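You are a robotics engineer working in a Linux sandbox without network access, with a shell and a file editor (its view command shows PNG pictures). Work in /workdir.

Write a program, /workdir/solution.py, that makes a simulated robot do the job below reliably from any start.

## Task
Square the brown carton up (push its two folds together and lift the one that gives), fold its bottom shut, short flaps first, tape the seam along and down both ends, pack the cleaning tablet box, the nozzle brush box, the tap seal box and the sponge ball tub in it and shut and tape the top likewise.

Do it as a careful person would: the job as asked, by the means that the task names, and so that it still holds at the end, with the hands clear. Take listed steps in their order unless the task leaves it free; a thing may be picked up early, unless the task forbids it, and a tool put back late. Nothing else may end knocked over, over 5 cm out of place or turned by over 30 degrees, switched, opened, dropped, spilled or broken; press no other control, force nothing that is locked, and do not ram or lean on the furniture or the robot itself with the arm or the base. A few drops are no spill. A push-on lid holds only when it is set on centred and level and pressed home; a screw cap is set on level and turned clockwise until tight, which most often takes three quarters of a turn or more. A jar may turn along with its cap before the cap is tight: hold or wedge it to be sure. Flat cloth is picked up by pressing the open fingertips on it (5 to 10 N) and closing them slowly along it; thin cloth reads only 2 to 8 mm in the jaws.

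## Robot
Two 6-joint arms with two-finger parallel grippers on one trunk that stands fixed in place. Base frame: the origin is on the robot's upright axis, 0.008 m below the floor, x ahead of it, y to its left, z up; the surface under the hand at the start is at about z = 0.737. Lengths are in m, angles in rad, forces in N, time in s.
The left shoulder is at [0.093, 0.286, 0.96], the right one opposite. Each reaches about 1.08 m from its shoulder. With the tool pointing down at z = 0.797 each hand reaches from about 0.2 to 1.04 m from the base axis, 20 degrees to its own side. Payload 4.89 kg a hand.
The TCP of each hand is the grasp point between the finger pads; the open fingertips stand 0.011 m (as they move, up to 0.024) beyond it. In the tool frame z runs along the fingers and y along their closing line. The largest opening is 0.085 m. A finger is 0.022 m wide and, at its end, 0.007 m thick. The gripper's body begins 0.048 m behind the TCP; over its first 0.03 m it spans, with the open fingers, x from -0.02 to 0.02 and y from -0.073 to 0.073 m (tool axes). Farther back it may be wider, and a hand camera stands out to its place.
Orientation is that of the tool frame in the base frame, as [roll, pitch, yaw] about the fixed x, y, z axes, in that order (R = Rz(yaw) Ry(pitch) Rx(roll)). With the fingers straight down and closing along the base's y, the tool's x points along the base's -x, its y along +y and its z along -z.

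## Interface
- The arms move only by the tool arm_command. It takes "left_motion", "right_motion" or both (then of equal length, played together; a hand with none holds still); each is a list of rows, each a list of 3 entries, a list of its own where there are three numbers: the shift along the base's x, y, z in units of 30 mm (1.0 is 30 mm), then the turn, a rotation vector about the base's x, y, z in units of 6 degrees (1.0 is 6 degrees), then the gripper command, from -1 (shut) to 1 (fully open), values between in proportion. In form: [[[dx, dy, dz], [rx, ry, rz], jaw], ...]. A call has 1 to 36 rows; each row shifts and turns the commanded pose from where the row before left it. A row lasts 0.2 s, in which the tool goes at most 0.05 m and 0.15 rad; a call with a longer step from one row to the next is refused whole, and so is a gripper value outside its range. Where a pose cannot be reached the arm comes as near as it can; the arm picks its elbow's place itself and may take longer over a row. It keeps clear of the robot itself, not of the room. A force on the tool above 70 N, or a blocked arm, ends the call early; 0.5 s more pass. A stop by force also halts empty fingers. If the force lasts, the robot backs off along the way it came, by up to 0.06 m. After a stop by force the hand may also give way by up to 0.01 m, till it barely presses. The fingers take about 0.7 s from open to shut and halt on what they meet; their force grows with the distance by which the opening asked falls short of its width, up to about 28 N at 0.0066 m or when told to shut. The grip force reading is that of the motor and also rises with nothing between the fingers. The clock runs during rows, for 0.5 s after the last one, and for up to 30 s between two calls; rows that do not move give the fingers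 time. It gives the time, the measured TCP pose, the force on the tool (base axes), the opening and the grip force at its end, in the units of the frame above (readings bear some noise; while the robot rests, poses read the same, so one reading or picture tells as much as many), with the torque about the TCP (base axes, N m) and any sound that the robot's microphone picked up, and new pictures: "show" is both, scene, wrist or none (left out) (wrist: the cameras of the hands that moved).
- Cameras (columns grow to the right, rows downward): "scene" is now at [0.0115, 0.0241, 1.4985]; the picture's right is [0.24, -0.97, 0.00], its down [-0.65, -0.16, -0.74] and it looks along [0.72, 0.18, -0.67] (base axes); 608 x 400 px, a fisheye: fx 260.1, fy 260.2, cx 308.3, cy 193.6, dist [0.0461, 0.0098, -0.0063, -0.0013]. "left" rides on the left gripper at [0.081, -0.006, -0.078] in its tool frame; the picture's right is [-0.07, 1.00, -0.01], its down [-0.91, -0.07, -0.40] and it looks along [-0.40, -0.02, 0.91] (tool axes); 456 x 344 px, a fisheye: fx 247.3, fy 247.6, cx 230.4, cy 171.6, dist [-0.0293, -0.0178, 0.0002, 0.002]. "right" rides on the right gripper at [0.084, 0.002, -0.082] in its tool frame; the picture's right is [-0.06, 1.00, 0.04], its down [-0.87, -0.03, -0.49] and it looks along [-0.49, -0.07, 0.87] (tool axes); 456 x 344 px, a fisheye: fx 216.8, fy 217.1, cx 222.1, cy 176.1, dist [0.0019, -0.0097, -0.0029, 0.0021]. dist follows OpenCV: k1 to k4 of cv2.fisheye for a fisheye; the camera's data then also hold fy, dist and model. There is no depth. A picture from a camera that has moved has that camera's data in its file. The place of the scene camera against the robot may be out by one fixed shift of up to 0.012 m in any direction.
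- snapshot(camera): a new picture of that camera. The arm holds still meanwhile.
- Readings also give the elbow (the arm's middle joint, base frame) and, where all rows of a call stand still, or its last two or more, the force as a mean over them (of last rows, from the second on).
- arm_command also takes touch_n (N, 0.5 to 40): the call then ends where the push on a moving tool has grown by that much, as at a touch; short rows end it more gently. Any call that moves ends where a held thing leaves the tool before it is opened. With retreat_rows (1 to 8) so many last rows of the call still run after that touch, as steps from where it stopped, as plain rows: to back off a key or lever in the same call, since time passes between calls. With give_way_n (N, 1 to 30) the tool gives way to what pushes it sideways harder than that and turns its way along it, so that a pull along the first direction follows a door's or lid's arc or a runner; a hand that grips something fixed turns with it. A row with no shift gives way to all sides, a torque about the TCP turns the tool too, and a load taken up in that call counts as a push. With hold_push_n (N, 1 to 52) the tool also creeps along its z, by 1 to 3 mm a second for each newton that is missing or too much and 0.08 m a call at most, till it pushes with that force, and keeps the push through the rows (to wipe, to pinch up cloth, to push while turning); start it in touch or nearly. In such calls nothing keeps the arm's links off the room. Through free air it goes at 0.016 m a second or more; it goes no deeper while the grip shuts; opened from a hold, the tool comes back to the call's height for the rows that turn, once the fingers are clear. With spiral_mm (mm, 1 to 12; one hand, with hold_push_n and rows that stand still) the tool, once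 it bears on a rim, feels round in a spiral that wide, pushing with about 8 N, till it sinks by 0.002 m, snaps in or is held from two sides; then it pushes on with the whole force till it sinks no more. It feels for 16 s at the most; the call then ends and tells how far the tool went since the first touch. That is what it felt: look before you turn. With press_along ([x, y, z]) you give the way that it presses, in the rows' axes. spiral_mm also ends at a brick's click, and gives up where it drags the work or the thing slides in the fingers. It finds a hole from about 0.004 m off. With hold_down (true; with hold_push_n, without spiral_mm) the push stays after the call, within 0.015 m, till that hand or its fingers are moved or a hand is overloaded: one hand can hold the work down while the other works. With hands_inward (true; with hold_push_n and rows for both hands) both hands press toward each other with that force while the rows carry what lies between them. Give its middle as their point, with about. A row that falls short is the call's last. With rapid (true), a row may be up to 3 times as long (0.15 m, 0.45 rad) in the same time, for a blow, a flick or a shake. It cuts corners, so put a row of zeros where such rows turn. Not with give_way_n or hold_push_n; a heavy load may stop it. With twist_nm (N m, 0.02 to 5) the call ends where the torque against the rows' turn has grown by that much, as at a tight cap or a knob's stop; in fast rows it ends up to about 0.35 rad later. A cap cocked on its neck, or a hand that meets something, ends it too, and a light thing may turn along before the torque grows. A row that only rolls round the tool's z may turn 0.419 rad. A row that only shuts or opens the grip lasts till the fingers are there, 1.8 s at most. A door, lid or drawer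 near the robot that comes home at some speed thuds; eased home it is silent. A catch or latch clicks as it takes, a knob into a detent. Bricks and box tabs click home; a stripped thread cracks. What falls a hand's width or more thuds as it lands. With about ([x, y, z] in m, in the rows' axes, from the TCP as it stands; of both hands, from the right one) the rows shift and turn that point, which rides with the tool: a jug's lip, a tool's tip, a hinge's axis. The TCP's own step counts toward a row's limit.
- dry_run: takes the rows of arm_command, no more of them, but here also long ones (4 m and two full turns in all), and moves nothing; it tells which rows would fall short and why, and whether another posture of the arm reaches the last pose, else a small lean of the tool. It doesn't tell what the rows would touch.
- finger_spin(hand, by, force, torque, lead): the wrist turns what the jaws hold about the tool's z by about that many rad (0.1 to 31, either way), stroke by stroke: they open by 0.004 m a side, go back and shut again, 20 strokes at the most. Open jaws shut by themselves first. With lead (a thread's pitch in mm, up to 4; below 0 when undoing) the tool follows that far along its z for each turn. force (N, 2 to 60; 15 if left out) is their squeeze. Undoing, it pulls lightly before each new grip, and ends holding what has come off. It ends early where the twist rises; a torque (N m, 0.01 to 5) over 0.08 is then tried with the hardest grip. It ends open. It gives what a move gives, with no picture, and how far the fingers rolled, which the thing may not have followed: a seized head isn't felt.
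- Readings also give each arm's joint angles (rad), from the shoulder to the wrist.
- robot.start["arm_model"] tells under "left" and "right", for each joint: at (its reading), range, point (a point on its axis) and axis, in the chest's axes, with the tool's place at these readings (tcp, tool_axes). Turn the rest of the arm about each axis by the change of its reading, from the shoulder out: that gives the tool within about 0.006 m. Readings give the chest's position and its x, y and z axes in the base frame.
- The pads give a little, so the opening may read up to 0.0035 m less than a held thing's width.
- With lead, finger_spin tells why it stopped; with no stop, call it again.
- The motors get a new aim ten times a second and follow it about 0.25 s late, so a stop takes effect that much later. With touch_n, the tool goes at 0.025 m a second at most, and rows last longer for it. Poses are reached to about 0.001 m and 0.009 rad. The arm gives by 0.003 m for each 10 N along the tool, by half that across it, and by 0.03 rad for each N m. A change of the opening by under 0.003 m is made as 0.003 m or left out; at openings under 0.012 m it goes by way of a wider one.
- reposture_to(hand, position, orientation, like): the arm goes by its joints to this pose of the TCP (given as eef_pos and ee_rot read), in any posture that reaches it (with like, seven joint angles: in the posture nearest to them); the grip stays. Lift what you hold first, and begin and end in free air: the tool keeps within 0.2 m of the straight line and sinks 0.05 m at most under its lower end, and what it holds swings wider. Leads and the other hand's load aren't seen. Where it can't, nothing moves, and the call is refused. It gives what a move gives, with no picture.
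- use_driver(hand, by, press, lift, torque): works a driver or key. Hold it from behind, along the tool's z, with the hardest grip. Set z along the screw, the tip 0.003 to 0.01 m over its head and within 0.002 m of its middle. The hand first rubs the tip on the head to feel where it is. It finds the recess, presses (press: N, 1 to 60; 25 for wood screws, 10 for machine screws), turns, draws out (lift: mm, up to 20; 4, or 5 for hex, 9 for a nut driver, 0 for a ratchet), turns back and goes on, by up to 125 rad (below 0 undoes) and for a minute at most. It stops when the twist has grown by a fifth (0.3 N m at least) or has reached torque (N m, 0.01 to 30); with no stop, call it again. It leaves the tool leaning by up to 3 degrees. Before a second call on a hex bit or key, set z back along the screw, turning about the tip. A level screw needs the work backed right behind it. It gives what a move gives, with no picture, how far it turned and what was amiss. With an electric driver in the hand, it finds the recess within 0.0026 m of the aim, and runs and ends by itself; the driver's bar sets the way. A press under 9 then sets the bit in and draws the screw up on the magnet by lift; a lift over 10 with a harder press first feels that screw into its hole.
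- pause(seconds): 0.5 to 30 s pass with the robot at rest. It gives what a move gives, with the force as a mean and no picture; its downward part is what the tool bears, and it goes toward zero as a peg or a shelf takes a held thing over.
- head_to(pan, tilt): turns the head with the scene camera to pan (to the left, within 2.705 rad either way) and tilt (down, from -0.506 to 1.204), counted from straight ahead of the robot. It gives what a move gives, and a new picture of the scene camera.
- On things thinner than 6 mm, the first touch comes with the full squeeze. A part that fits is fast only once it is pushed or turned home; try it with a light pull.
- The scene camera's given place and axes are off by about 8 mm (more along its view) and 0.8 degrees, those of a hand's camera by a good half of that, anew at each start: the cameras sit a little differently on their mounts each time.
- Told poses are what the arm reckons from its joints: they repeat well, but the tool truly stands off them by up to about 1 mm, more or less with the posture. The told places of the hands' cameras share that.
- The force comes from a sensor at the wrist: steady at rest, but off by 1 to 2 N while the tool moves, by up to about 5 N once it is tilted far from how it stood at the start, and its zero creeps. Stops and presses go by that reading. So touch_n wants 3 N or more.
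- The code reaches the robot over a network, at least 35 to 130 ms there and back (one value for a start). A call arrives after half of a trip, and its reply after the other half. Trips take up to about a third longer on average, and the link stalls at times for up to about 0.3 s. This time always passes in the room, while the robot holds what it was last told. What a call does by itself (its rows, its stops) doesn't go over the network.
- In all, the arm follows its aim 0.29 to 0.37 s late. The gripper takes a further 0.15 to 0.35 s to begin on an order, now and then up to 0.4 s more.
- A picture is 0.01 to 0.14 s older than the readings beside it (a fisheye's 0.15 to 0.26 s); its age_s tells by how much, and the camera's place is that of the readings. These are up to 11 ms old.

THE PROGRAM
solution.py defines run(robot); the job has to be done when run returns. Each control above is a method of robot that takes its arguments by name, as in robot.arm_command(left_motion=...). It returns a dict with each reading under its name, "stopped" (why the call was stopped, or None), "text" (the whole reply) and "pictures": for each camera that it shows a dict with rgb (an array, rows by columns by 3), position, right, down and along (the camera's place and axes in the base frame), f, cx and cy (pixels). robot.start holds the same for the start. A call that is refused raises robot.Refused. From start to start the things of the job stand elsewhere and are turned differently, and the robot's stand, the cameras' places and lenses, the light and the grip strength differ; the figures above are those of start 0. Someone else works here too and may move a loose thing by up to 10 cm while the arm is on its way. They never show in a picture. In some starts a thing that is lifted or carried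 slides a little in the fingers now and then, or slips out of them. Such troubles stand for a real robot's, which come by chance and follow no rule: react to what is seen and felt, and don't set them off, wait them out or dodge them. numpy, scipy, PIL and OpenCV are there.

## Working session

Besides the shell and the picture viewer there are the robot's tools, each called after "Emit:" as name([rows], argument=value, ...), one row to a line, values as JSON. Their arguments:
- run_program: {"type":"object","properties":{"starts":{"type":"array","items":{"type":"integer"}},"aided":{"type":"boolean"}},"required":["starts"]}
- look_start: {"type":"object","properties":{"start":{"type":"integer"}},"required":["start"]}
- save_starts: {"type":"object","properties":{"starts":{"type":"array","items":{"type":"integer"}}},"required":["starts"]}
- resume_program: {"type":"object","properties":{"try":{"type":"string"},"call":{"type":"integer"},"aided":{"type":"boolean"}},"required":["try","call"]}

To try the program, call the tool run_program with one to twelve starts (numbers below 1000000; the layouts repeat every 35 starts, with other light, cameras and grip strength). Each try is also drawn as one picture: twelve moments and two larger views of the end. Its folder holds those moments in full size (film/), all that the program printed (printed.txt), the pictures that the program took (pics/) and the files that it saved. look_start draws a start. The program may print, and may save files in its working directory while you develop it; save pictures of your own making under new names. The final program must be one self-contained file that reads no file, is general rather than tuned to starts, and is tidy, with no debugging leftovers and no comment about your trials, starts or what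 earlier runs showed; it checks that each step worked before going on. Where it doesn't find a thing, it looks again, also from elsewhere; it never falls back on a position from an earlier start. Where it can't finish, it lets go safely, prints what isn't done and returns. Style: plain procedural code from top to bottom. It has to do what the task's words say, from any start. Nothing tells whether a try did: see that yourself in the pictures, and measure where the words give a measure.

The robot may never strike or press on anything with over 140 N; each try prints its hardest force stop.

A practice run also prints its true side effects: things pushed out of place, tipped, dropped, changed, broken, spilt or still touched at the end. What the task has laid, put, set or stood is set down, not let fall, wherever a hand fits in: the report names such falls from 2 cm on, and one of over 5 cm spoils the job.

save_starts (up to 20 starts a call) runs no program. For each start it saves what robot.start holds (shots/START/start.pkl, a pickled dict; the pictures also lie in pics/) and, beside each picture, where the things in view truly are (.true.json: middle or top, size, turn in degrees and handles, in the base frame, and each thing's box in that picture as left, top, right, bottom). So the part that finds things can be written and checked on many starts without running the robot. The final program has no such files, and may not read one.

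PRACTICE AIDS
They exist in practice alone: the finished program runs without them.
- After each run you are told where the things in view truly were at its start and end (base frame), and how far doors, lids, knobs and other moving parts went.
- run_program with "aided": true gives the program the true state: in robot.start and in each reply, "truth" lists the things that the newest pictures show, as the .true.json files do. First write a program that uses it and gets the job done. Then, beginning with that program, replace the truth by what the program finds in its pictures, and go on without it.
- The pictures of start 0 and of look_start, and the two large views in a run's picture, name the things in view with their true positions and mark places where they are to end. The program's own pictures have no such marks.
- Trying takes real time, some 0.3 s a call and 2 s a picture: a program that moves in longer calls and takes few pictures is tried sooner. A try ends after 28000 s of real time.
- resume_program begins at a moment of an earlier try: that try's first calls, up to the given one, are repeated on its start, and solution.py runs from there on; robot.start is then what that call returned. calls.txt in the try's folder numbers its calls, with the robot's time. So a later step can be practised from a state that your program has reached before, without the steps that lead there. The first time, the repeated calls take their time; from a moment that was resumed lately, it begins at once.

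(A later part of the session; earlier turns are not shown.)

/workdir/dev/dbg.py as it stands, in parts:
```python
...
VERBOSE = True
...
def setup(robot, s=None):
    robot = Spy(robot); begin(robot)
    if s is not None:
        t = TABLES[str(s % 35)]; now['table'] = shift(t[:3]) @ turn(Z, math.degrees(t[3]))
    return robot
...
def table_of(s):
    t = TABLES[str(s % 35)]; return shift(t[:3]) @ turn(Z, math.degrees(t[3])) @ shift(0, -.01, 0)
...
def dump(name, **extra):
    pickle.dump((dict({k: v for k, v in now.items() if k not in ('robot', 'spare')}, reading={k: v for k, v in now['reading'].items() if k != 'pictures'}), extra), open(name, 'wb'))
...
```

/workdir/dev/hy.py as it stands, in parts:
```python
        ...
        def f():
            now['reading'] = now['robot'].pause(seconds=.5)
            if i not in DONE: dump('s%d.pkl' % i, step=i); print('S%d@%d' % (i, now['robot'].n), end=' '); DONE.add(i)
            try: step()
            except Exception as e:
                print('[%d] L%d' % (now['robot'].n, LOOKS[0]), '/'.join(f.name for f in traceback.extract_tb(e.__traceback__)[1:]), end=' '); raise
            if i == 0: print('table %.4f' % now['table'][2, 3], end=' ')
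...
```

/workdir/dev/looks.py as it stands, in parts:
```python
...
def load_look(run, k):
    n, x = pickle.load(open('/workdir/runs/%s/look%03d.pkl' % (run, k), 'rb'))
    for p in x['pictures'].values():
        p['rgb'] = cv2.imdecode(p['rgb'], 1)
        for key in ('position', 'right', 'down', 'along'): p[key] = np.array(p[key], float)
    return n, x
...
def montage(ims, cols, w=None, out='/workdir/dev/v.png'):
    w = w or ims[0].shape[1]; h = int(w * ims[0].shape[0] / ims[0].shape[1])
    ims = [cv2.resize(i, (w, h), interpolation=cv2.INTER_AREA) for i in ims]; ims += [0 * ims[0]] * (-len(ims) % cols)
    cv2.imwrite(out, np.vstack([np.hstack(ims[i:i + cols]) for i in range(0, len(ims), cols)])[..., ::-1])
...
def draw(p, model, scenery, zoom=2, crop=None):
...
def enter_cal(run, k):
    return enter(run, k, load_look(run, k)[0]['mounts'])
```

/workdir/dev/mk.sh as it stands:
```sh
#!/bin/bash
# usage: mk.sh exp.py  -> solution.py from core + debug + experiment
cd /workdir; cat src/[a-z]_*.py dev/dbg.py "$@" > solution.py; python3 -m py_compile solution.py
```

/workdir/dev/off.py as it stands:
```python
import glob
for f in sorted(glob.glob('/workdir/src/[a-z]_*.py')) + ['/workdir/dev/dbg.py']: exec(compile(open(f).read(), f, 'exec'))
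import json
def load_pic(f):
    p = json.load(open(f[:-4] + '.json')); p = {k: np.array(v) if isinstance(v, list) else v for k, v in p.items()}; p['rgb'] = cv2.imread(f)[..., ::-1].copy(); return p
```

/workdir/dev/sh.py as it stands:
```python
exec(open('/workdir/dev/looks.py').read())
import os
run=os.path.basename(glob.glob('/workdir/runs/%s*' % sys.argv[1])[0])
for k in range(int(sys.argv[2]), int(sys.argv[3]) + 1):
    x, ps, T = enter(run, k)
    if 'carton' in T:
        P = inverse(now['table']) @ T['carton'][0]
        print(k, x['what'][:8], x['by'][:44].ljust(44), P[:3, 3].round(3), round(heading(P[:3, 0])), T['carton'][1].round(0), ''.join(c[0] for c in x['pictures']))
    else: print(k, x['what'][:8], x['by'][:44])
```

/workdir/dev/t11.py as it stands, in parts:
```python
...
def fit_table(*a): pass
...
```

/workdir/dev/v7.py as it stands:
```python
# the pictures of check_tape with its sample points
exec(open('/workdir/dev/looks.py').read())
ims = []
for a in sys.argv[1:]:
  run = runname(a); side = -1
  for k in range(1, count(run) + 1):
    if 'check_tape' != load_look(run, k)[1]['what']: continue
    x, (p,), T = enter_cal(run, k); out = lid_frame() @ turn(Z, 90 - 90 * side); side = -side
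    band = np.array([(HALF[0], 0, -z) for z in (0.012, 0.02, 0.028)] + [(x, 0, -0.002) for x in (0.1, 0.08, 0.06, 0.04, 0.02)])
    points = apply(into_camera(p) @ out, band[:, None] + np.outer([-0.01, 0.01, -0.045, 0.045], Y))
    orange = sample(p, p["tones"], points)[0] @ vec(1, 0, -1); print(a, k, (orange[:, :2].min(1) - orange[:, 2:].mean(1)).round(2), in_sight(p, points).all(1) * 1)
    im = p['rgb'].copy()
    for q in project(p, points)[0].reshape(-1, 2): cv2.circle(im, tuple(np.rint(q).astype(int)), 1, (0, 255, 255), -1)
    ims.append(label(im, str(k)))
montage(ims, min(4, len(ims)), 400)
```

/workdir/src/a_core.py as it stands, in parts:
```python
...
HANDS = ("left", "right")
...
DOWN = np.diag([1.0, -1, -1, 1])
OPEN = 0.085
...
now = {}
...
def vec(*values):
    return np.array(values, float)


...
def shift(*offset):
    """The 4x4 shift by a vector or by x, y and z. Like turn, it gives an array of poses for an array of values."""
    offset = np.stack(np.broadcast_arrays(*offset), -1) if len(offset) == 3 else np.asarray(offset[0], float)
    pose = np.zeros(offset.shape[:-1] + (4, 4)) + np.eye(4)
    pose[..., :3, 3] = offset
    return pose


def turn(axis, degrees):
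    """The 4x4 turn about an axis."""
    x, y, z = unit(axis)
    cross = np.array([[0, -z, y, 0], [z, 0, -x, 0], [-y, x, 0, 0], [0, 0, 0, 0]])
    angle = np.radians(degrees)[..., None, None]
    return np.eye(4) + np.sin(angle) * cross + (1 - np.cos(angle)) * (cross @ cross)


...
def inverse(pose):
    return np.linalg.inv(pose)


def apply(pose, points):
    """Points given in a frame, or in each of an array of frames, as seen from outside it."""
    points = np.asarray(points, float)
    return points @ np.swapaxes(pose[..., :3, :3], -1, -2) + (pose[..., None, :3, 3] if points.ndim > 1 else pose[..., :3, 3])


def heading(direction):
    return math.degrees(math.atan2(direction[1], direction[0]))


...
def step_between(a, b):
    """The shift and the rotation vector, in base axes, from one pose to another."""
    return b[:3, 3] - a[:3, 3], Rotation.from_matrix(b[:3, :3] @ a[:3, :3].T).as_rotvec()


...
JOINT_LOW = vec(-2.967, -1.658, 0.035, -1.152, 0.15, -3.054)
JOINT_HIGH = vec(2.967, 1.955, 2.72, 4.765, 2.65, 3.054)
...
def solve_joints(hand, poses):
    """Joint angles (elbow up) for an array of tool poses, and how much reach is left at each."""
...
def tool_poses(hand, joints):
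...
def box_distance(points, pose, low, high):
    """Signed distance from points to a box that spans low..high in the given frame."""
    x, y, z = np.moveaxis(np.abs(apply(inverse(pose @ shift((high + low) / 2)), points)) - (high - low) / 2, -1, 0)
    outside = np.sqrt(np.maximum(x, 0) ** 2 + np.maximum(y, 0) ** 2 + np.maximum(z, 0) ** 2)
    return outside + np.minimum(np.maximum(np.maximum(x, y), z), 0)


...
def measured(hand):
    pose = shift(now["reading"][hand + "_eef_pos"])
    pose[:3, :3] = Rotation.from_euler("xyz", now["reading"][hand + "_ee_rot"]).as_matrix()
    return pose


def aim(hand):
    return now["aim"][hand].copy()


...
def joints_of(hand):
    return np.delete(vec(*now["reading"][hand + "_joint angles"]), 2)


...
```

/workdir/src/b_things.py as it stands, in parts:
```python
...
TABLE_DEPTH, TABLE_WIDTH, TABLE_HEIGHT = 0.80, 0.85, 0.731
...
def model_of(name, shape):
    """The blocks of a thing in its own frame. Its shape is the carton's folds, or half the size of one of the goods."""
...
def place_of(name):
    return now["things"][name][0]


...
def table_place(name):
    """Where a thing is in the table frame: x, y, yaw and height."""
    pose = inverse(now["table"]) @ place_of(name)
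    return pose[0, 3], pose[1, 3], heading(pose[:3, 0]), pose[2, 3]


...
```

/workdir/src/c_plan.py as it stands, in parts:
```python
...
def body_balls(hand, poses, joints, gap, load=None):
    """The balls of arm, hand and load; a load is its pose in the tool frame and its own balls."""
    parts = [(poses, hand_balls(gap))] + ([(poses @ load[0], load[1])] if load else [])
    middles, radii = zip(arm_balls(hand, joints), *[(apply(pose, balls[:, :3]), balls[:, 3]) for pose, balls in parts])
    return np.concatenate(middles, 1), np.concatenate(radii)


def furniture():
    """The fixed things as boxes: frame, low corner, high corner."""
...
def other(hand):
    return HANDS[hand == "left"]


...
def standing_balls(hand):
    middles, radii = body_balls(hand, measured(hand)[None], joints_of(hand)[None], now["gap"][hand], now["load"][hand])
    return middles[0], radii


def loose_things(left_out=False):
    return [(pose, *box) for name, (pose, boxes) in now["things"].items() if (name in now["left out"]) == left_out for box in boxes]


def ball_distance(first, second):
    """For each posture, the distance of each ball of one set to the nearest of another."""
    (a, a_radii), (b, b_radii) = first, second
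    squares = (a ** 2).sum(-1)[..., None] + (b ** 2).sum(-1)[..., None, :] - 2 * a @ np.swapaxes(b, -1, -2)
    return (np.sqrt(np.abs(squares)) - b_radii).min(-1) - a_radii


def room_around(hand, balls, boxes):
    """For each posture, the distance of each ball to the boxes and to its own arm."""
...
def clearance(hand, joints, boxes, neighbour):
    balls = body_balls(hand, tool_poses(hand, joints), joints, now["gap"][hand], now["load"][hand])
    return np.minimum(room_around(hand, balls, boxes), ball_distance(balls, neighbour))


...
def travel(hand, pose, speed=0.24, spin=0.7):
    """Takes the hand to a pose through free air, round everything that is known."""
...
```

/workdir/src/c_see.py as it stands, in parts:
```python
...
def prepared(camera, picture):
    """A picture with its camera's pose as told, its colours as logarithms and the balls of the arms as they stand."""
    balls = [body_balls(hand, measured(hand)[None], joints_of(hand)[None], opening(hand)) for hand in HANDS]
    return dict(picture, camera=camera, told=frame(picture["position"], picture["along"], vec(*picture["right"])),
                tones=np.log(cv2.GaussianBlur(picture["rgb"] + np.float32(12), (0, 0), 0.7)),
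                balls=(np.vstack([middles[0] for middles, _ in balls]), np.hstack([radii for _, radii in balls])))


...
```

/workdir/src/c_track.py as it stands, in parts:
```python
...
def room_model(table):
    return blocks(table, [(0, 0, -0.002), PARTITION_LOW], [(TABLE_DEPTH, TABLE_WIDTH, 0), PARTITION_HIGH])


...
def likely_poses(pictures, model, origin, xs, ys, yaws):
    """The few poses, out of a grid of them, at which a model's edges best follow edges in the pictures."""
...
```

Emit:
run_program(starts=[10,34,92,19], aided=true)

```text
start 10: the program ran to its end; ended at 797 s after 311 calls; force stops 1, the hardest at 98 N; side effects: none; picture: runs/085_start10/film.png
truly, at the start (base frame, m): brown carton middle [0.481, 0.391, 0.74], turned -93.0 degrees; cleaning tablet box middle [0.36, 0.56, 0.756], turned -95.0 degrees; brown carton inside top [0.436, 0.393, 0.817], turned -93.0 degrees; nozzle brush box middle [0.559, 0.633, 0.752], turned -84.0 degrees; tap seal box middle [0.471, 0.6, 0.752], turned 17.0 degrees; sponge ball tub middle [0.469, 0.69, 0.758], turned 38.0 degrees; red tape gun middle [0.469, 0.046, 0.768], turned -31.0 degrees; brown carton left bottom flap middle [0.397, 0.43, 0.747], turned to 0.0 degrees (shut 90.0, open 0.0); brown carton left wall middle [0.482, 0.426, 0.747], turned to 2.0 degrees (shut 90.0, open 0.0); brown carton front bottom flap middle [0.392, 0.395, 0.74], turned to 0.0 degrees (shut 90.0, open 0.0); brown carton left top flap middle [0.567, 0.422, 0.747], turned to 0.0 degrees (shut 90.0, open 0.0); brown carton back wall middle [0.474, 0.241, 0.749], turned to 178.0 degrees (shut 90.0, open 0.0); brown carton back bottom flap middle [0.385, 0.245, 0.749], turned to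 0.0 degrees (shut 90.0, open 0.0); brown carton back top flap middle [0.562, 0.237, 0.749], turned to 0.0 degrees (shut 90.0, open 0.0); brown carton front top flap middle [0.569, 0.387, 0.74], turned to 0.0 degrees (shut 90.0, open 0.0)
truly, at the end (base frame, m): brown carton middle [0.515, 0.165, 0.865], turned 17.0 degrees; cleaning tablet box middle [0.36, 0.56, 0.756], turned -95.0 degrees; brown carton inside top [0.492, 0.239, 0.91], turned 17.0 degrees; nozzle brush box middle [0.559, 0.633, 0.752], turned -84.0 degrees; tap seal box middle [0.471, 0.6, 0.752], turned 17.0 degrees; sponge ball tub middle [0.469, 0.69, 0.758], turned 38.0 degrees; brown carton front bottom flap middle [0.503, 0.202, 0.916], turned to 90.3 degrees (shut 90.0, open 0.0); brown carton right bottom flap middle [0.562, 0.261, 0.912], turned to 90.3 degrees (shut 90.0, open 0.0); brown carton back bottom flap middle [0.48, 0.276, 0.916], turned to 90.3 degrees (shut 90.0, open 0.0); red tape gun middle [0.364, -0.024, 0.768], turned -2.0 degrees; brown carton left bottom flap middle [0.422, 0.217, 0.912], turned to 90.0 degrees (shut 90.0, open 0.0); brown carton back wall middle [0.469, 0.312, 0.865], turned to 90.0 degrees (shut 90.0, open 0.0); brown carton left wall middle [0.385, 0.206, 0.865], turned to 90.0 degrees (shut 90.0, open 0.0); brown carton left top flap middle [0.385, 0.206, 0.78], turned to 0.0 degrees (shut 90.0, open 0.0); brown carton back top flap middle [0.469, 0.312, 0.776], turned to 0.9 degrees (shut 90.0, open 0.0); carton leaflet middle [0.799, 0.335, 0.871], turned -97.0 degrees
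truly, parts that move: brown carton left bottom flap turns from 90 (shut) to 0 (open) degrees: 0 at the start, 0 to 146.3 on the way, 90 at the end; brown carton left wall turns from 90 (shut) to 0 (open) degrees: 2 at the start, 2 to 135 on the way, 90 at the end; brown carton front bottom flap turns from 90 (shut) to 0 (open) degrees: 0 at the start, 0 to 90.3 on the way, 90.3 at the end; brown carton left top flap turns from 90 (shut) to 0 (open) degrees: 0 at the start, 0 to 0 on the way, 0 at the end; brown carton back wall turns from 90 (shut) to 0 (open) degrees: 178 at the start, 45 to 178 on the way, 90 at the end; brown carton back bottom flap turns from 90 (shut) to 0 (open) degrees: 0 at the start, -2.3 to 90.3 on the way, 90.3 at the end; brown carton back top flap turns from 90 (shut) to 0 (open) degrees: 0 at the start, 0 to 1.1 on the way, 0.9 at the end; brown carton front top flap turns from 90 (shut) to 0 (open) degrees: 0 at the start, 0 to 0.7 on the way, 0.5 at the end
e commanded pose is now the measured one
[51] L9 survey/feel_table/press Trouble while finding the things: the left hand feels nothing where it should press
  L20 lea 0.26
table 0.7387 S1@103 S2@104 S3@118 S4@138   plan carry_to_stand  -0.004@0/6 side=-1 secon=1 camer=1 about=-1 along=0.04 slant=-50 | 1l.room=-0.004@0
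S5@170   [173] ['right hand out of reach, approached as far as the arm can: row 17 (row 17: the arm would meet the other arm; short by 0.004 m and 0.017 rad)']
[173] L28 fold_bottom/fold_pair/arrive/travel_both/travel/play/play Trouble while folding the bottom: a move was cut short: out of reach
S6@219 [261] L38 <lambda>/tape_seam/draw_tape/play/play Trouble while taping the bottom: a move was cut short: stopped in row 5 (right hand): the held thing left the tool; the commanded pose is now the measured one
  L41 car 0.67 moved(23 8 0|0)
[292] L41 <lambda>/tape_seam/draw_tape/look_again Trouble while taping the bottom: the carton has moved
  [301] ['left hand out of reach, approached as far as the arm can: row 15 (row 15: the arm would meet the other arm; short by 0.012 m and 0.052 rad)']
[301] L41 <lambda>/tape_seam/stand_up/slide_carton/clamp_and_move/arrive/travel_both/make_way/travel/play/play Trouble while taping the bottom: a move was cut short: out of reach
  [303] ['left hand out of reach, approached as far as the arm can: row 1 (row 1: the arm would meet the other arm; short by 0.01 m and 0.0 rad)']
Trouble while taping the bottom: a move was cut short: out of reach
  [305] ['left hand out of reach, approached as far as the arm can: row 1 (row 1: the arm would meet the other arm; short by 0.01 m and 0.0 rad)']
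Trouble while letting go: a move was cut short: out of reach
  [307] ['left hand out of reach, approached as far as the arm can: row 1 (row 1: the arm would meet the other arm; short by 0.01 m and 0.0 rad)']
Trouble while letting go: a move was cut short: out of reach
  [309] ['left hand out of reach, approached as far as the arm can: row 1 (row 1: the arm would meet the other arm; short by 0.01 m and 0.0 rad)']
Trouble while letting go: a move was cut short: out of reach
  [311] ['left hand out of reach, approached as far as the arm can: row 1 (row 1: the arm would meet the other arm; short by 0.01 m and 0.0 rad)']
Trouble while letting go: a move was cut short: out of reach
Not done: taping the bottom, turning the carton over, packing the goods, folding the top, taping the top, putting the tape gun back, taking the hands away

start 34: the program ran to its end; ended at 363 s after 155 calls; force stops 0; side effects: none; picture: runs/085_start34/film.png
truly, at the start (base frame, m): cleaning tablet box middle [0.965, 0.287, 0.749], turned -28.0 degrees; brown carton inside top [0.637, 0.14, 0.813], turned -115.0 degrees; nozzle brush box middle [0.909, 0.16, 0.747], turned 80.0 degrees; tap seal box middle [0.869, 0.318, 0.747], turned -152.0 degrees; sponge ball tub middle [0.758, 0.343, 0.751], turned -97.0 degrees; brown carton back wall middle [0.615, -0.015, 0.745], turned to 178.0 degrees (shut 90.0, open 0.0); brown carton back bottom flap middle [0.534, 0.022, 0.745], turned to 0.0 degrees (shut 90.0, open 0.0); brown carton back top flap middle [0.695, -0.052, 0.745], turned to 0.0 degrees (shut 90.0, open 0.0); red tape gun middle [0.546, -0.235, 0.763], turned 17.0 degrees; brown carton front bottom flap middle [0.597, 0.159, 0.736], turned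 to 0.0 degrees (shut 90.0, open 0.0); brown carton left bottom flap middle [0.615, 0.189, 0.743], turned to 0.0 degrees (shut 90.0, open 0.0); brown carton left wall middle [0.692, 0.153, 0.743], turned to 2.0 degrees (shut 90.0, open 0.0); brown carton front top flap middle [0.758, 0.084, 0.736], turned to 0.0 degrees (shut 90.0, open 0.0); brown carton left top flap middle [0.769, 0.118, 0.743], turned to 0.0 degrees (shut 90.0, open 0.0); carton leaflet middle [0.97, -0.153, 0.867], turned -109.0 degrees
truly, at the end (base frame, m): brown carton middle [0.62, 0.029, 0.736], turned -120.0 degrees; cleaning tablet box middle [0.965, 0.287, 0.749], turned -28.0 degrees; brown carton inside top [0.581, 0.051, 0.813], turned -120.0 degrees; nozzle brush box middle [0.909, 0.16, 0.747], turned 80.0 degrees; tap seal box middle [0.869, 0.318, 0.747], turned -152.0 degrees; sponge ball tub middle [0.758, 0.343, 0.751], turned -97.0 degrees; brown carton back bottom flap middle [0.545, 0.077, 0.89], turned to 0.1 degrees (shut 90.0, open 0.0); brown carton right bottom flap middle [0.492, -0.024, 0.813], turned to -0.0 degrees (shut 90.0, open 0.0); brown carton back wall middle [0.622, 0.033, 0.89], turned to 88.2 degrees (shut 90.0, open 0.0); brown carton left bottom flap middle [0.603, 0.17, 0.813], turned to 0.0 degrees (shut 90.0, open 0.0); brown carton front bottom flap middle [0.543, 0.073, 0.737], turned to 0.5 degrees (shut 90.0, open 0.0); brown carton right wall middle [0.565, -0.066, 0.813], turned to 91.8 degrees (shut 90.0, open 0.0); brown carton left wall middle [0.677, 0.128, 0.813], turned to 91.8 degrees (shut 90.0, open 0.0); brown carton back top flap middle [0.699, -0.011, 0.89], turned to 0.0 degrees (shut 90.0, open 0.0); brown carton right top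 flap middle [0.639, -0.108, 0.813], turned to 0.0 degrees (shut 90.0, open 0.0); brown carton left top flap middle [0.75, 0.086, 0.813], turned to 0.0 degrees (shut 90.0, open 0.0)
truly, parts that move: brown carton back wall turns from 90 (shut) to 0 (open) degrees: 178 at the start, 45.3 to 178 on the way, 88.2 at the end; brown carton back bottom flap turns from 90 (shut) to 0 (open) degrees: 0 at the start, 0 to 0.1 on the way, 0.1 at the end; brown carton back top flap turns from 90 (shut) to 0 (open) degrees: 0 at the start, 0 to 0 on the way, 0 at the end; brown carton front bottom flap turns from 90 (shut) to 0 (open) degrees: 0 at the start, 0 to 0.5 on the way, 0.5 at the end; brown carton left bottom flap turns from 90 (shut) to 0 (open) degrees: 0 at the start, 0 to 0 on the way, 0 at the end; brown carton left wall turns from 90 (shut) to 0 (open) degrees: 2 at the start, 2 to 134.7 on the way, 91.8 at the end; brown carton front top flap turns from 90 (shut) to 0 (open) degrees: 0 at the start, 0 to 0.4 on the way, 0.4 at the end; brown carton left top flap turns from 90 (shut) to 0 (open) degrees: 0 at the start, 0 to 0 on the way, 0 at the end
S0@1   L11 lea 0.26
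table 0.7350 S1@52 S2@53 S3@67 S4@119   [125] ['the right forearm leant on something, up to 68 N']
[125] L18 <lambda>/stand_up/carry_to_stand/take/close_on/play/play Trouble while standing it bottom up: a move was cut short: stopped in row 6 (right hand): the arm was blocked (forearm on something outside); the commanded pose is now the measured one
  [134] ['the right forearm leant on something, up to 73 N']
[134] L19 <lambda>/stand_up/carry_to_stand/take/close_on/play/play Trouble while standing it bottom up: a move was cut short: stopped in row 6 (right hand): the arm was blocked (forearm on something outside); the commanded pose is now the measured one
  [143] ['the right forearm leant on something, up to 68 N']
[143] L20 <lambda>/stand_up/carry_to_stand/take/close_on/play/play Trouble while standing it bottom up: a move was cut short: stopped in row 6 (right hand): the arm was blocked (forearm on something outside); the commanded pose is now the measured one
  [152] ['the right forearm leant on something, up to 62 N']
[152] L21 <lambda>/stand_up/carry_to_stand/take/close_on/play/play Trouble while standing it bottom up: a move was cut short: stopped in row 6 (right hand): the arm was blocked (forearm on something outside); the commanded pose is now the measured one
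Not done: standing it bottom up, folding the bottom, taping the bottom, turning the carton over, packing the goods, folding the top, taping the top, putting the tape gun back, taking the hands away

start 92: the program ran to its end; ended at 451 s after 169 calls; force stops 0; side effects: none; picture: runs/085_start92/film.png
truly, at the start (base frame, m): brown carton middle [0.558, -0.098, 0.73], turned -117.0 degrees; cleaning tablet box middle [0.842, 0.036, 0.745], turned 64.0 degrees; brown carton inside top [0.518, -0.078, 0.807], turned -117.0 degrees; nozzle brush box middle [0.618, 0.095, 0.742], turned 154.0 degrees; tap seal box middle [0.765, 0.122, 0.742], turned 70.0 degrees; sponge ball tub middle [0.654, 0.258, 0.745], turned -111.0 degrees; brown carton back top flap middle [0.569, -0.272, 0.739], turned to 0.0 degrees (shut 90.0, open 0.0); brown carton front top flap middle [0.637, -0.138, 0.73], turned to 0.0 degrees (shut 90.0, open 0.0); brown carton back wall middle [0.49, -0.232, 0.739], turned to 178.0 degrees (shut 90.0, open 0.0); brown carton left top flap middle [0.65, -0.105, 0.737], turned to 0.0 degrees (shut 90.0, open 0.0); brown carton left wall middle [0.574, -0.067, 0.737], turned to 2.0 degrees (shut 90.0, open 0.0); carton leaflet middle [0.908, -0.309, 0.861], turned -123.0 degrees; red tape gun middle [0.479, -0.425, 0.757], turned -30.0 degrees; brown carton back bottom flap middle [0.411, -0.192, 0.739], turned to 0.0 degrees (shut 90.0, open 0.0); brown carton front bottom flap middle [0.479, -0.058, 0.73], turned to 0.0 degrees (shut 90.0, open 0.0); brown carton left bottom flap middle [0.498, -0.028, 0.737], turned to 0.0 degrees (shut 90.0, open 0.0)
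truly, at the end (base frame, m): cleaning tablet box middle [0.842, 0.036, 0.745], turned 64.0 degrees; brown carton inside top [0.518, -0.078, 0.807], turned -117.0 degrees; nozzle brush box middle [0.618, 0.095, 0.742], turned 154.0 degrees; tap seal box middle [0.765, 0.122, 0.742], turned 70.0 degrees; sponge ball tub middle [0.654, 0.258, 0.745], turned -111.0 degrees; brown carton back top flap middle [0.569, -0.272, 0.739], turned to 0.0 degrees (shut 90.0, open 0.0); red tape gun middle [0.479, -0.425, 0.757], turned -30.0 degrees; brown carton back wall middle [0.49, -0.232, 0.739], turned to 178.0 degrees (shut 90.0, open 0.0); carton leaflet middle [0.908, -0.309, 0.861], turned -123.0 degrees; brown carton front top flap middle [0.637, -0.138, 0.73], turned to 0.0 degrees (shut 90.0, open 0.0); brown carton left top flap middle [0.65, -0.105, 0.737], turned to 0.0 degrees (shut 90.0, open 0.0); brown carton back bottom flap middle [0.411, -0.192, 0.739], turned to 0.0 degrees (shut 90.0, open 0.0); brown carton left wall middle [0.574, -0.067, 0.737], turned to 2.0 degrees (shut 90.0, open 0.0); brown carton front bottom flap middle [0.479, -0.058, 0.73], turned to 0.0 degrees (shut 90.0, open 0.0); brown carton left bottom flap middle [0.498, -0.028, 0.737], turned to 0.0 degrees (shut 90.0, open 0.0)
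truly, parts that move: brown carton back top flap turns from 90 (shut) to 0 (open) degrees: 0 at the start, 0 to 0 on the way, 0 at the end; brown carton front top flap turns from 90 (shut) to 0 (open) degrees: 0 at the start, 0 to 0 on the way, 0 at the end; brown carton back wall turns from 90 (shut) to 0 (open) degrees: 178 at the start, 178 to 178 on the way, 178 at the end; brown carton left top flap turns from 90 (shut) to 0 (open) degrees: 0 at the start, 0 to 0 on the way, 0 at the end; brown carton left wall turns from 90 (shut) to 0 (open) degrees: 2 at the start, 2 to 2 on the way, 2 at the end; brown carton back bottom flap turns from 90 (shut) to 0 (open) degrees: 0 at the start, 0 to 0 on the way, 0 at the end; brown carton front bottom flap turns from 90 (shut) to 0 (open) degrees: 0 at the start, 0 to 0 on the way, 0 at the end; brown carton left bottom flap turns from 90 (shut) to 0 (open) degrees: 0 at the start, 0 to 0 on the way, 0 at the end
S0@1   L2 car 0.46
  L4 car 0.35
  L6 car 0.37
  L8 car 0.31
  L10 car 0.37
  L12 car 0.29
[41] L12 survey/search_for Trouble while finding the things: the carton is nowhere to be seen
  L14 car 0.46
  L16 car 0.34
  L18 car 0.37
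  L20 car 0.30
  L22 car 0.33
  L24 car 0.26
[83] L24 survey/search_for Trouble while finding the things: the carton is nowhere to be seen
  L26 car 0.46
  L28 car 0.35
  L30 car 0.37
  L32 car 0.31
  L34 car 0.37
  L36 car 0.30
[125] L36 survey/search_for Trouble while finding the things: the carton is nowhere to be seen
  L38 car 0.46
  L40 car 0.34
  L42 car 0.37
  L44 car 0.30
  L46 car 0.36
  L48 car 0.29
[167] L48 survey/search_for Trouble while finding the things: the carton is nowhere to be seen
Not done: finding the things, laying out the work, laying the tape gun ready, squaring the carton, standing it bottom up, folding the bottom, taping the bottom, turning the carton over, packing the goods, folding the top, taping the top, putting the tape gun back, taking the hands away

start 19: the program ran to its end; ended at 1019 s after 352 calls; force stops 0; side effects: none; picture: runs/085_start19/film.png
truly, at the start (base frame, m): brown carton middle [0.67, 0.18, 0.733], turned -108.0 degrees; cleaning tablet box middle [0.821, 0.021, 0.746], turned 38.0 degrees; brown carton inside top [0.628, 0.194, 0.809], turned -108.0 degrees; nozzle brush box middle [0.852, 0.255, 0.743], turned 136.0 degrees; tap seal box middle [0.948, 0.225, 0.743], turned -84.0 degrees; sponge ball tub middle [0.807, 0.361, 0.75], turned 94.0 degrees; red tape gun middle [0.463, -0.197, 0.76], turned 33.0 degrees; brown carton left bottom flap middle [0.6, 0.24, 0.739], turned to 0.0 degrees (shut 90.0, open 0.0); brown carton back wall middle [0.624, 0.038, 0.742], turned to 178.0 degrees (shut 90.0, open 0.0); brown carton back bottom flap middle [0.539, 0.065, 0.742], turned to 0.0 degrees (shut 90.0, open 0.0); brown carton left wall middle [0.681, 0.214, 0.739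], turned to 2.0 degrees (shut 90.0, open 0.0); brown carton back top flap middle [0.708, 0.01, 0.742], turned to 0.0 degrees (shut 90.0, open 0.0); brown carton front bottom flap middle [0.585, 0.208, 0.733], turned to 0.0 degrees (shut 90.0, open 0.0); brown carton left top flap middle [0.762, 0.187, 0.739], turned to 0.0 degrees (shut 90.0, open 0.0); brown carton front top flap middle [0.754, 0.153, 0.733], turned to 0.0 degrees (shut 90.0, open 0.0)
truly, at the end (base frame, m): brown carton middle [0.86, -0.052, 0.857], turned 2.0 degrees; cleaning tablet box middle [1.033, 0.067, 0.746], turned 90.0 degrees; brown carton inside top [0.857, 0.025, 0.902], turned 2.0 degrees; nozzle brush box middle [0.852, 0.255, 0.743], turned 136.0 degrees; tap seal box middle [0.948, 0.225, 0.743], turned -84.0 degrees; sponge ball tub middle [0.807, 0.361, 0.75], turned 94.0 degrees; brown carton back bottom flap middle [0.856, 0.063, 0.908], turned to 90.3 degrees (shut 90.0, open 0.0); brown carton back wall middle [0.855, 0.102, 0.857], turned to 90.3 degrees (shut 90.0, open 0.0); brown carton right bottom flap middle [0.931, 0.027, 0.904], turned to 90.5 degrees (shut 90.0, open 0.0); brown carton left bottom flap middle [0.784, 0.022, 0.903], turned to 91.2 degrees (shut 90.0, open 0.0); brown carton front bottom flap middle [0.858, -0.014, 0.908], turned to 90.3 degrees (shut 90.0, open 0.0); brown carton right wall middle [0.969, 0.029, 0.857], turned to 89.7 degrees (shut 90.0, open 0.0); brown carton left wall middle [0.746, 0.021, 0.857], turned to 89.7 degrees (shut 90.0, open 0.0); brown carton back top flap middle [0.855, 0.101, 0.768], turned to 1.2 degrees (shut 90.0, open 0.0); brown carton left top flap middle [0.746, 0.021, 0.772], turned to -0.0 degrees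 (shut 90.0, open 0.0); beer mug middle [0.59, -0.783, 0.918], turned 159.0 degrees
truly, parts that move: brown carton left bottom flap turns from 90 (shut) to 0 (open) degrees: 0 at the start, 0 to 151.5 on the way, 91.2 at the end; brown carton back wall turns from 90 (shut) to 0 (open) degrees: 178 at the start, 45 to 178 on the way, 90.3 at the end; brown carton back bottom flap turns from 90 (shut) to 0 (open) degrees: 0 at the start, -3.1 to 90.4 on the way, 90.3 at the end; brown carton left wall turns from 90 (shut) to 0 (open) degrees: 2 at the start, 2 to 135 on the way, 89.7 at the end; brown carton back top flap turns from 90 (shut) to 0 (open) degrees: 0 at the start, -0.1 to 3 on the way, 1.2 at the end; brown carton front bottom flap turns from 90 (shut) to 0 (open) degrees: 0 at the start, 0 to 90.4 on the way, 90.3 at the end; brown carton left top flap turns from 90 (shut) to 0 (open) degrees: 0 at the start, 0 to 0 on the way, -0 at the end; brown carton front top flap turns from 90 (shut) to 0 (open) degrees: 0 at the start, -0.9 to 1 on the way, -0.9 at the end
S0@1   L11 lea 0.25
  L11 tap 0.49
table 0.7306 S1@57 S2@58 S3@71 S4@125 S5@145 S6@190   way left 0.035 None 1.9s [0.78 0.63 2.29 3.62 1.21 2.74] [ 0.38 -0.35  2.37  2.39  0.84 -1.04] [0.009 0.017] [43 58]
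  tape -0.36 -0.3 0.49 rip 10 snap 1
[266] L36 <lambda>/tape_seam/check_tape Trouble while taping the bottom: the tape does not lie along the seam and down both ends
  tape -0.06 -0.03 -0.01 rip 3 snap 1
  L43 car 0.12
  L45 car 0.61 moved(379 8 -74|180) ERR(0 -1 -75|180)
[344] L45 <lambda>/tape_seam/check_tape Trouble while taping the bottom: the tape does not lie along the seam and down both ends
  plan clamp_and_move  -0.188@0/9 lrock=-57 llean=20 lcame=1 rrock=-1 rlean=26 rcame=1 | 0l.reach=-0.188@0
[347] L45 <lambda>/tape_seam/stand_up/slide_carton/clamp_and_move/choose Trouble while taping the bottom: there is no room to clamp the carton
  plan clamp_and_move  -0.188@0/9 lrock=-57 llean=20 lcame=1 rrock=-1 rlean=26 rcame=1 | 0l.reach=-0.188@0
[350] L45 <lambda>/tape_seam/stand_up/slide_carton/clamp_and_move/choose Trouble while taping the bottom: there is no room to clamp the carton
Not done: taping the bottom, turning the carton over, packing the goods, folding the top, taping the top, putting the tape gun back, taking the hands away
```

```bash
cd /workdir && export OMP_NUM_THREADS=1 OPENBLAS_NUM_THREADS=1 && head -4 runs/085_start10/printed.txt | cut -c1-260; sed -n '14,52p' runs/085_start10/calls.txt | awk '{printf "%s:%s%s ", $1, $2, substr($4,1,1)}'; echo; python3 dev/v7.py 085_start19; python3 dev/sh.py 085_start19 36 45; python3 - <<'E'
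exec(open('/workdir/dev/looks.py').read())
for k in range(5,11):
    n,x=load_look('085_start10',k); print(k,x['by'],n['table'][2,3].round(4), n['things']['carton'][0][:3,3], n['mounts']['left'][:3,3], n['reading']['left_eef_pos'])
E
```

```text
S0@1   [7] STOP stopped in row 16 (right hand): the force on the tool passed its limit at 98 N (the readings are from after the stop); the commanded pose is now the measured one
[7] L2 survey/go_and_view/make_way/travel/play/play Trouble while finding the things: a move was cut short: stopped in row 16 (right hand): the force on the tool passed its limit at 98 N (the readings are from after the stop); the commanded pose is now the mea
[51] L9 survey/feel_table/press Trouble while finding the things: the left hand feels nothing where it should press
  L20 lea 0.26
14:24.4p 15:24.5s 16:34.0a 17:35.5a 18:41.3a 19:42.4p 20:42.6s 21:48.8a 22:49.9p 23:50.1s 24:54.1a 25:55.2p 26:55.4s 27:56.5p 28:56.7s 29:66.6a 30:67.8p 31:67.9s 32:68.1s 33:70.2a 34:71.3p 35:75.7a 36:76.8p 37:77.8a 38:78.9p 39:79.9a 40:81.0p 41:82.0a 42:83.1p 43:84.1a 44:85.2p 45:86.2a 46:87.3p 47:88.3a 48:89.4p 49:90.4a 50:91.5p 51:92.5a 52:94.2a 
085_start19 34 [-0.    0.02 -0.04 -0.36 -0.3  -0.11  0.05  0.18] [1 1 1 1 1 1 1 1]
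085_start19 35 [0.57 0.56 0.53 0.49 0.5  0.51 0.51 0.53] [1 1 1 1 1 1 1 1]
085_start19 41 [-0.03 -0.03 -0.01 -0.03 -0.01  0.   -0.01 -0.06] [1 1 1 1 1 1 1 0]
085_start19 42 [-0.02 -0.02 -0.02 -0.01 -0.   -0.   -0.01 -0.01] [1 1 1 1 1 1 1 1]
36 carton take_pictures see see                        [0.11  0.304 0.127] 42 [90. 92. 92. 90. 90.  0.  0.  0.  0.] sl
37 gun take_pictures see see                        [0.11  0.304 0.127] 42 [90. 92. 92. 90. 90.  0.  0.  1.  0.] sl
38 gun take_pictures see_off_table see_off_table    [0.11  0.304 0.127] 42 [90. 92. 92. 90. 90.  0.  0.  1.  1.] l
39 carton take_pictures see see                        [0.11  0.304 0.127] 42 [90. 92. 92. 90. 90.  0.  0.  0.  1.] slr
40 carton take_pictures see see                        [0.108 0.306 0.127] 42 [90. 92. 92. 90. 90.  0.  0.  0.  3.] slr
41 check_ta take_pictures check_tape tape_seam           [0.391 0.56  0.127] 43 [90. 91. 90. 90. 90. -0.  0.  0.  1.] l
42 check_ta take_pictures check_tape tape_seam           [0.391 0.56  0.126] 43 [90. 91. 93. 90. 90.  0.  0.  0.  0.] l
43 carton take_pictures see see                        [0.391 0.56  0.126] 43 [90. 91. 93. 90. 90.  0.  0.  0.  0.] sl
44 clear_vi take_pictures clear_view search_for
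45 carton take_pictures search_for see                 [0.391 0.56  0.127] 43 [90. 91. 90. 90. 90. -0.  0. -1.  1.] l
5 take_pictures survey f 0.731 [0.4912 0.3153 0.7371] [0. 0. 0.] [0.5194, 0.2996, 0.9088]
6 take_pictures survey f 0.731 [0.4912 0.3153 0.7371] [0. 0. 0.] [0.3936, 0.3588, 1.0359]
7 take_pictures survey f 0.731 [0.4912 0.3153 0.7371] [0. 0. 0.] [0.4667, 0.3244, 0.909]
8 take_pictures survey f 0.731 [0.4912 0.3153 0.7371] [0. 0. 0.] [0.4667, 0.3244, 0.909]
9 take_pictures see see 0.7391 [0.4775 0.3158 0.7453] [-0.0007 -0.0043 -0.0051] [0.4759, 0.2966, 0.8354]
10 take_pictures survey f 0.7391 [0.4772 0.3158 0.7453] [-0.0007 -0.0043 -0.0051] [0.4759, 0.2966, 0.8139]
```

View /workdir/dev/v.png

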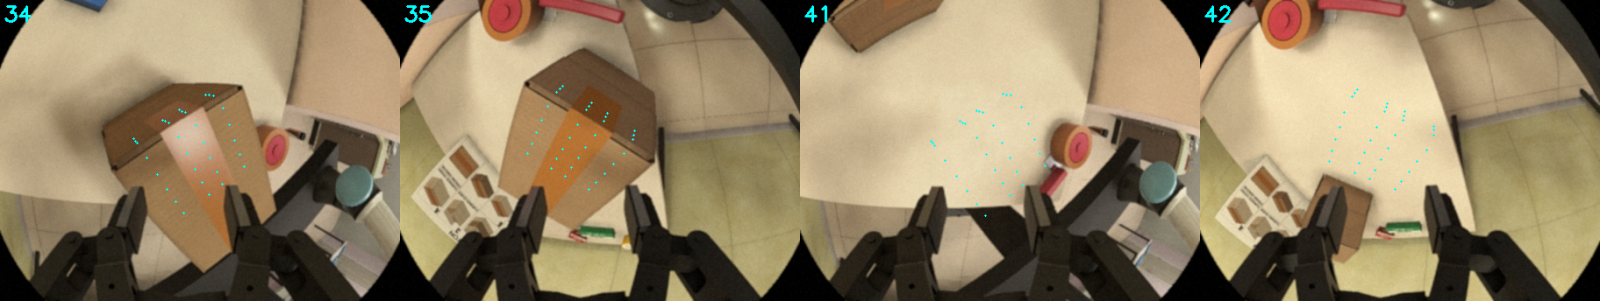

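```bash
cd /workdir && export OMP_NUM_THREADS=1 OPENBLAS_NUM_THREADS=1 && python3 - <<'E'
exec(open('/workdir/dev/looks.py').read())
ims=[]
for k in (1,2,3,4):
    n,x=load_look('085_start10',k); print(k, n['reading']['right_eef_pos'], apply(inverse(table_of(10)), n['reading']['right_eef_pos']), 'table' in n and (n['table'][:3,3], heading(n['table'][:3,0])))
    if k<4: ims.append(x['pictures']['scene']['rgb'])
x,ps,T=enter_cal('085_start10',2); ims[1]=draw(ps[0],room_model(now['table']),room_model(now['table'])[:0],zoom=1)
x,ps,T=enter_cal('085_start34',18); ims[0]=draw(ps[0],place_of('leaflet')@model_of('leaflet',0),room_model(now['table']),zoom=1); print(table_place('leaflet'), apply(inverse(place_of('leaflet')),[0.97, -0.153, 0.867]), -109+90-heading(place_of('leaflet')[:3,0]))
montage(ims,3,540)
E
```

```text
1 [0.466, 0.0865, 1.046] [0.1724 0.1789 0.307 ] False
2 [0.466, 0.0865, 1.046] [0.1724 0.1789 0.307 ] (array([ 0.3436, -0.1024,  0.731 ]), -3.2066450208271937)
3 [0.5264, -0.084, 1.1193] [0.2406 0.0114 0.3803] (array([ 0.3436, -0.1024,  0.731 ]), -3.2066450208271937)
4 [0.5264, -0.084, 1.1193] [0.2406 0.0114 0.3803] (array([ 0.2888, -0.0893,  0.731 ]), -2.1052696472289414)
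(np.float64(0.4557404613089479), np.float64(0.37072197804085516), 11.910976806361065, np.float64(0.0009848471202069664)) [0.0987 0.0119 0.131 ] -0.40453011671005257
```

View /workdir/dev/v.png

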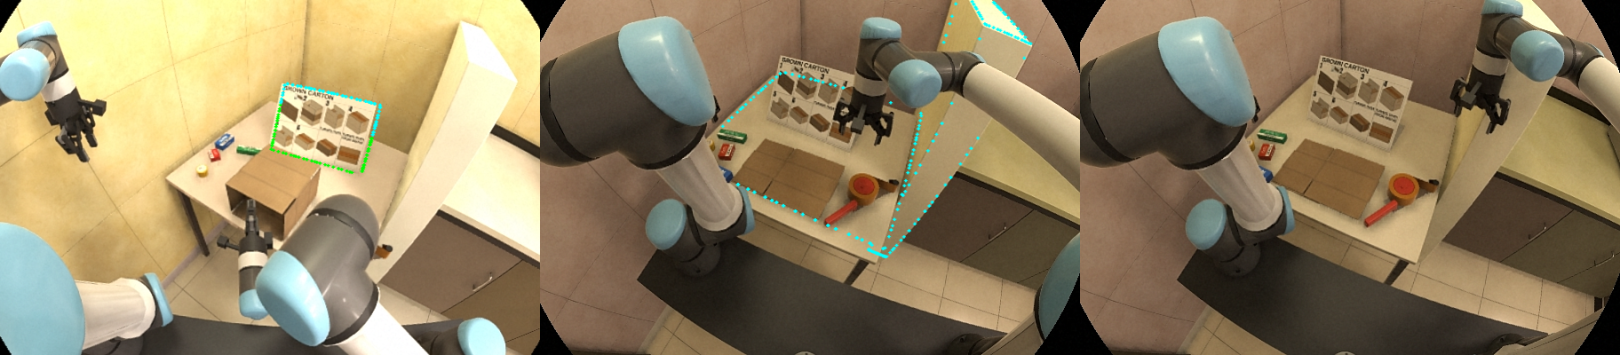

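```bash
cd /workdir && export OMP_NUM_THREADS=1 OPENBLAS_NUM_THREADS=1 && ls shots | sort -n | tr '\n' ' '; python3 - <<'E'
exec(open('/workdir/dev/looks.py').read())
P=[]
for k in (1,2):
    n,x=load_look('085_start10',k); now.clear(); now.update(n); P.append(prepared('scene',x['pictures']['scene']))
for ps in (P[:1],P[1:],P):
    G=likely_poses(ps, room_model(np.eye(4)), shift(0, 0, TABLE_HEIGHT), np.arange(0.05, 0.55, 0.02), np.arange(-0.55, 0.15, 0.02), np.arange(-80, 20, 2.5))
    o=''
    for g in G+[table_of(10)]:
        fit_table(ps,[g]); o+='(%.2f %.2f %.0f)>(%.3f %.3f %.0f) %.2f '%(*g[:2,3],heading(g[:3,0]),*now['table'][:2,3],heading(now['table'][:3,0]),now['support'])
    print(o.replace('0.','.'))
x,ps,T=enter_cal('085_start34',18)
for d in (0,.02,.04,.06):
    p=(measured('right')@shift(0,0,d))[None]; q=solve_joints('right',p)[0]; m,r=body_balls('right',p,q,.04)
    print(d,q.round(2),[(k[:3],int((box_distance(m,P,*b)-r).argmin()),round(float((box_distance(m,P,*b)-r).min()),3)) for k,(P,B) in list(now['things'].items())+[(str(i),(f[0],[f[1:]])) for i,f in enumerate(furniture())] for b in B if (box_distance(m,P,*b)-r).min()<.05])
print(m[0,[11,16,21,22,26]], joints_of('right'))
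E
```

```text
0 1 2 3 4 5 6 7 8 9 10 11 12 13 14 15 16 17 18 19 20 21 22 23 24 25 26 27 28 29 30 31 32 33 34 (.35 -.09 -2)>(.344 -.102 -3) .47 (.33 -.05 -5)>(.335 -.057 -6) .38 (.37 -.13 0)>(.360 -.128 -1) .46 (.31 -.05 -7)>(.330 -.040 -7) .36 (.31 -.01 -10)>(.329 -.015 -8) .29 (.29 -.08 -3)>(.286 -.085 -3) .62 
(.29 -.09 -2)>(.289 -.090 -2) .63 (.29 -.07 -5)>(.288 -.089 -2) .63 (.31 -.07 -7)>(.320 -.079 -6) .40 (.29 -.03 -10)>(.288 -.038 -10) .32 (.29 -.09 0)>(.289 -.090 -2) .63 (.29 -.08 -3)>(.285 -.088 -2) .70 
(.33 -.09 -2)>(.332 -.091 -5) .41 (.33 -.07 -5)>(.330 -.087 -5) .40 (.31 -.05 -7)>(.325 -.083 -5) .40 (.37 -.13 0)>(.359 -.128 -1) .41 (.29 -.03 -10)>(.323 -.071 -7) .36 (.29 -.08 -3)>(.285 -.087 -2) .67 
0 [[0.97 1.07 1.77 4.41 2.41 1.57]] [('car', 37, 0.023), ('gun', 22, 0.009), ('0', 22, 0.023), ('3', 26, 0.014)]
0.02 [[0.94 1.08 1.74 4.39 2.38 1.57]] [('car', 37, 0.007), ('gun', 23, 0.02), ('0', 22, 0.015), ('3', 26, 0.034)]
0.04 [[0.92 1.08 1.71 4.37 2.35 1.57]] [('car', 37, -0.009), ('gun', 23, 0.028), ('0', 22, 0.011)]
0.06 [[0.89 1.09 1.68 4.34 2.32 1.57]] [('car', 37, -0.025), ('gun', 23, 0.039), ('0', 22, 0.01)]
[[ 0.2925 -0.1226  1.1555]
 [ 0.3371 -0.0676  0.9727]
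 [ 0.3818 -0.0127  0.7899]
 [ 0.4089 -0.0348  0.7899]
 [ 0.2832  0.0674  0.7899]] [0.974 1.068 1.773 4.412 2.409 1.569]
```

```bash
cd /workdir && cat > dev/x3.py <<'E'
STRICT = False; VERBOSE = False; QUIET = 0
def run(robot):
    robot = setup(robot, 10); now['things'] = {'x': (now['table'], [(vec(0, 0, 0), vec(.8, .85, .08)), (vec(.38, 0, 0), vec(.8, .85, .3))])}
    rng = np.random.default_rng(1); data = []; boxes = furniture() + loose_things()
    def rand(h, far):
        while True:
            P = shift(rng.uniform((.25, -.1, .85), (.65, .5, 1.3))) @ turn(X, rng.normal(0, 40)) @ turn(Y, rng.normal(0, 40)) @ turn(Z, rng.uniform(0, 360)) @ DOWN
            q, reach = solve_joints(h, P[None])
            if reach[0] > .02 and (q > JOINT_LOW + .1).all() and (q < JOINT_HIGH - .1).all() and (not far or clearance(h, q, boxes, standing_balls(other(h))).min() > .06): return P, q[0]
    for rep in range(12):
        for h in HANDS:
            try: now['gap'][h] = rng.choice([0, .085]); travel(h, rand(h, True)[0])
            except RuntimeError as e: print(str(e)[:40])
        count = 0
        for k in range(1500):
            h = HANDS[k % 2]; q0 = joints_of(h); q1 = rand(h, False)[1]; nb = standing_balls(other(h))
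            Q = np.linspace(q0, q1, 100); B = body_balls(h, tool_poses(h, Q), Q, now['gap'][h]); d = ball_distance(B, nb).min(1)
            if d.min() > -.01 or d[0] < .06: continue
            b = np.argmax(d < -.01); a = np.argmax(d < .06) - 1
            if room_around(h, B, furniture()[3:])[:b].min() < .01: continue
            Q = np.vstack([np.linspace(q0, Q[a], 13)[1:], np.linspace(Q[a], Q[b], 25)[1:]]); rows = []; last = aim(h)
            for P in tool_poses(h, Q):
                o, r = step_between(last, P); last = P; rows.append([(o / .03).tolist(), (np.degrees(r) / 6).tolist(), float(2 * now['gap'][h] / OPEN - 1)])
            try: t = robot.dry_run(**{h + '_motion': rows})['text']
            except robot.Refused as e: t = 'refused ' + str(e)
            data.append((h, Q, joints_of(other(h)), dict(now['gap']), t)); count += 1
            if count >= 30: break
    pickle.dump(data, open('probe.pkl', 'wb')); print(len(data), data[0][-1][:500])
E
dev/mk.sh dev/x3.py
```

```text
(no output)
```

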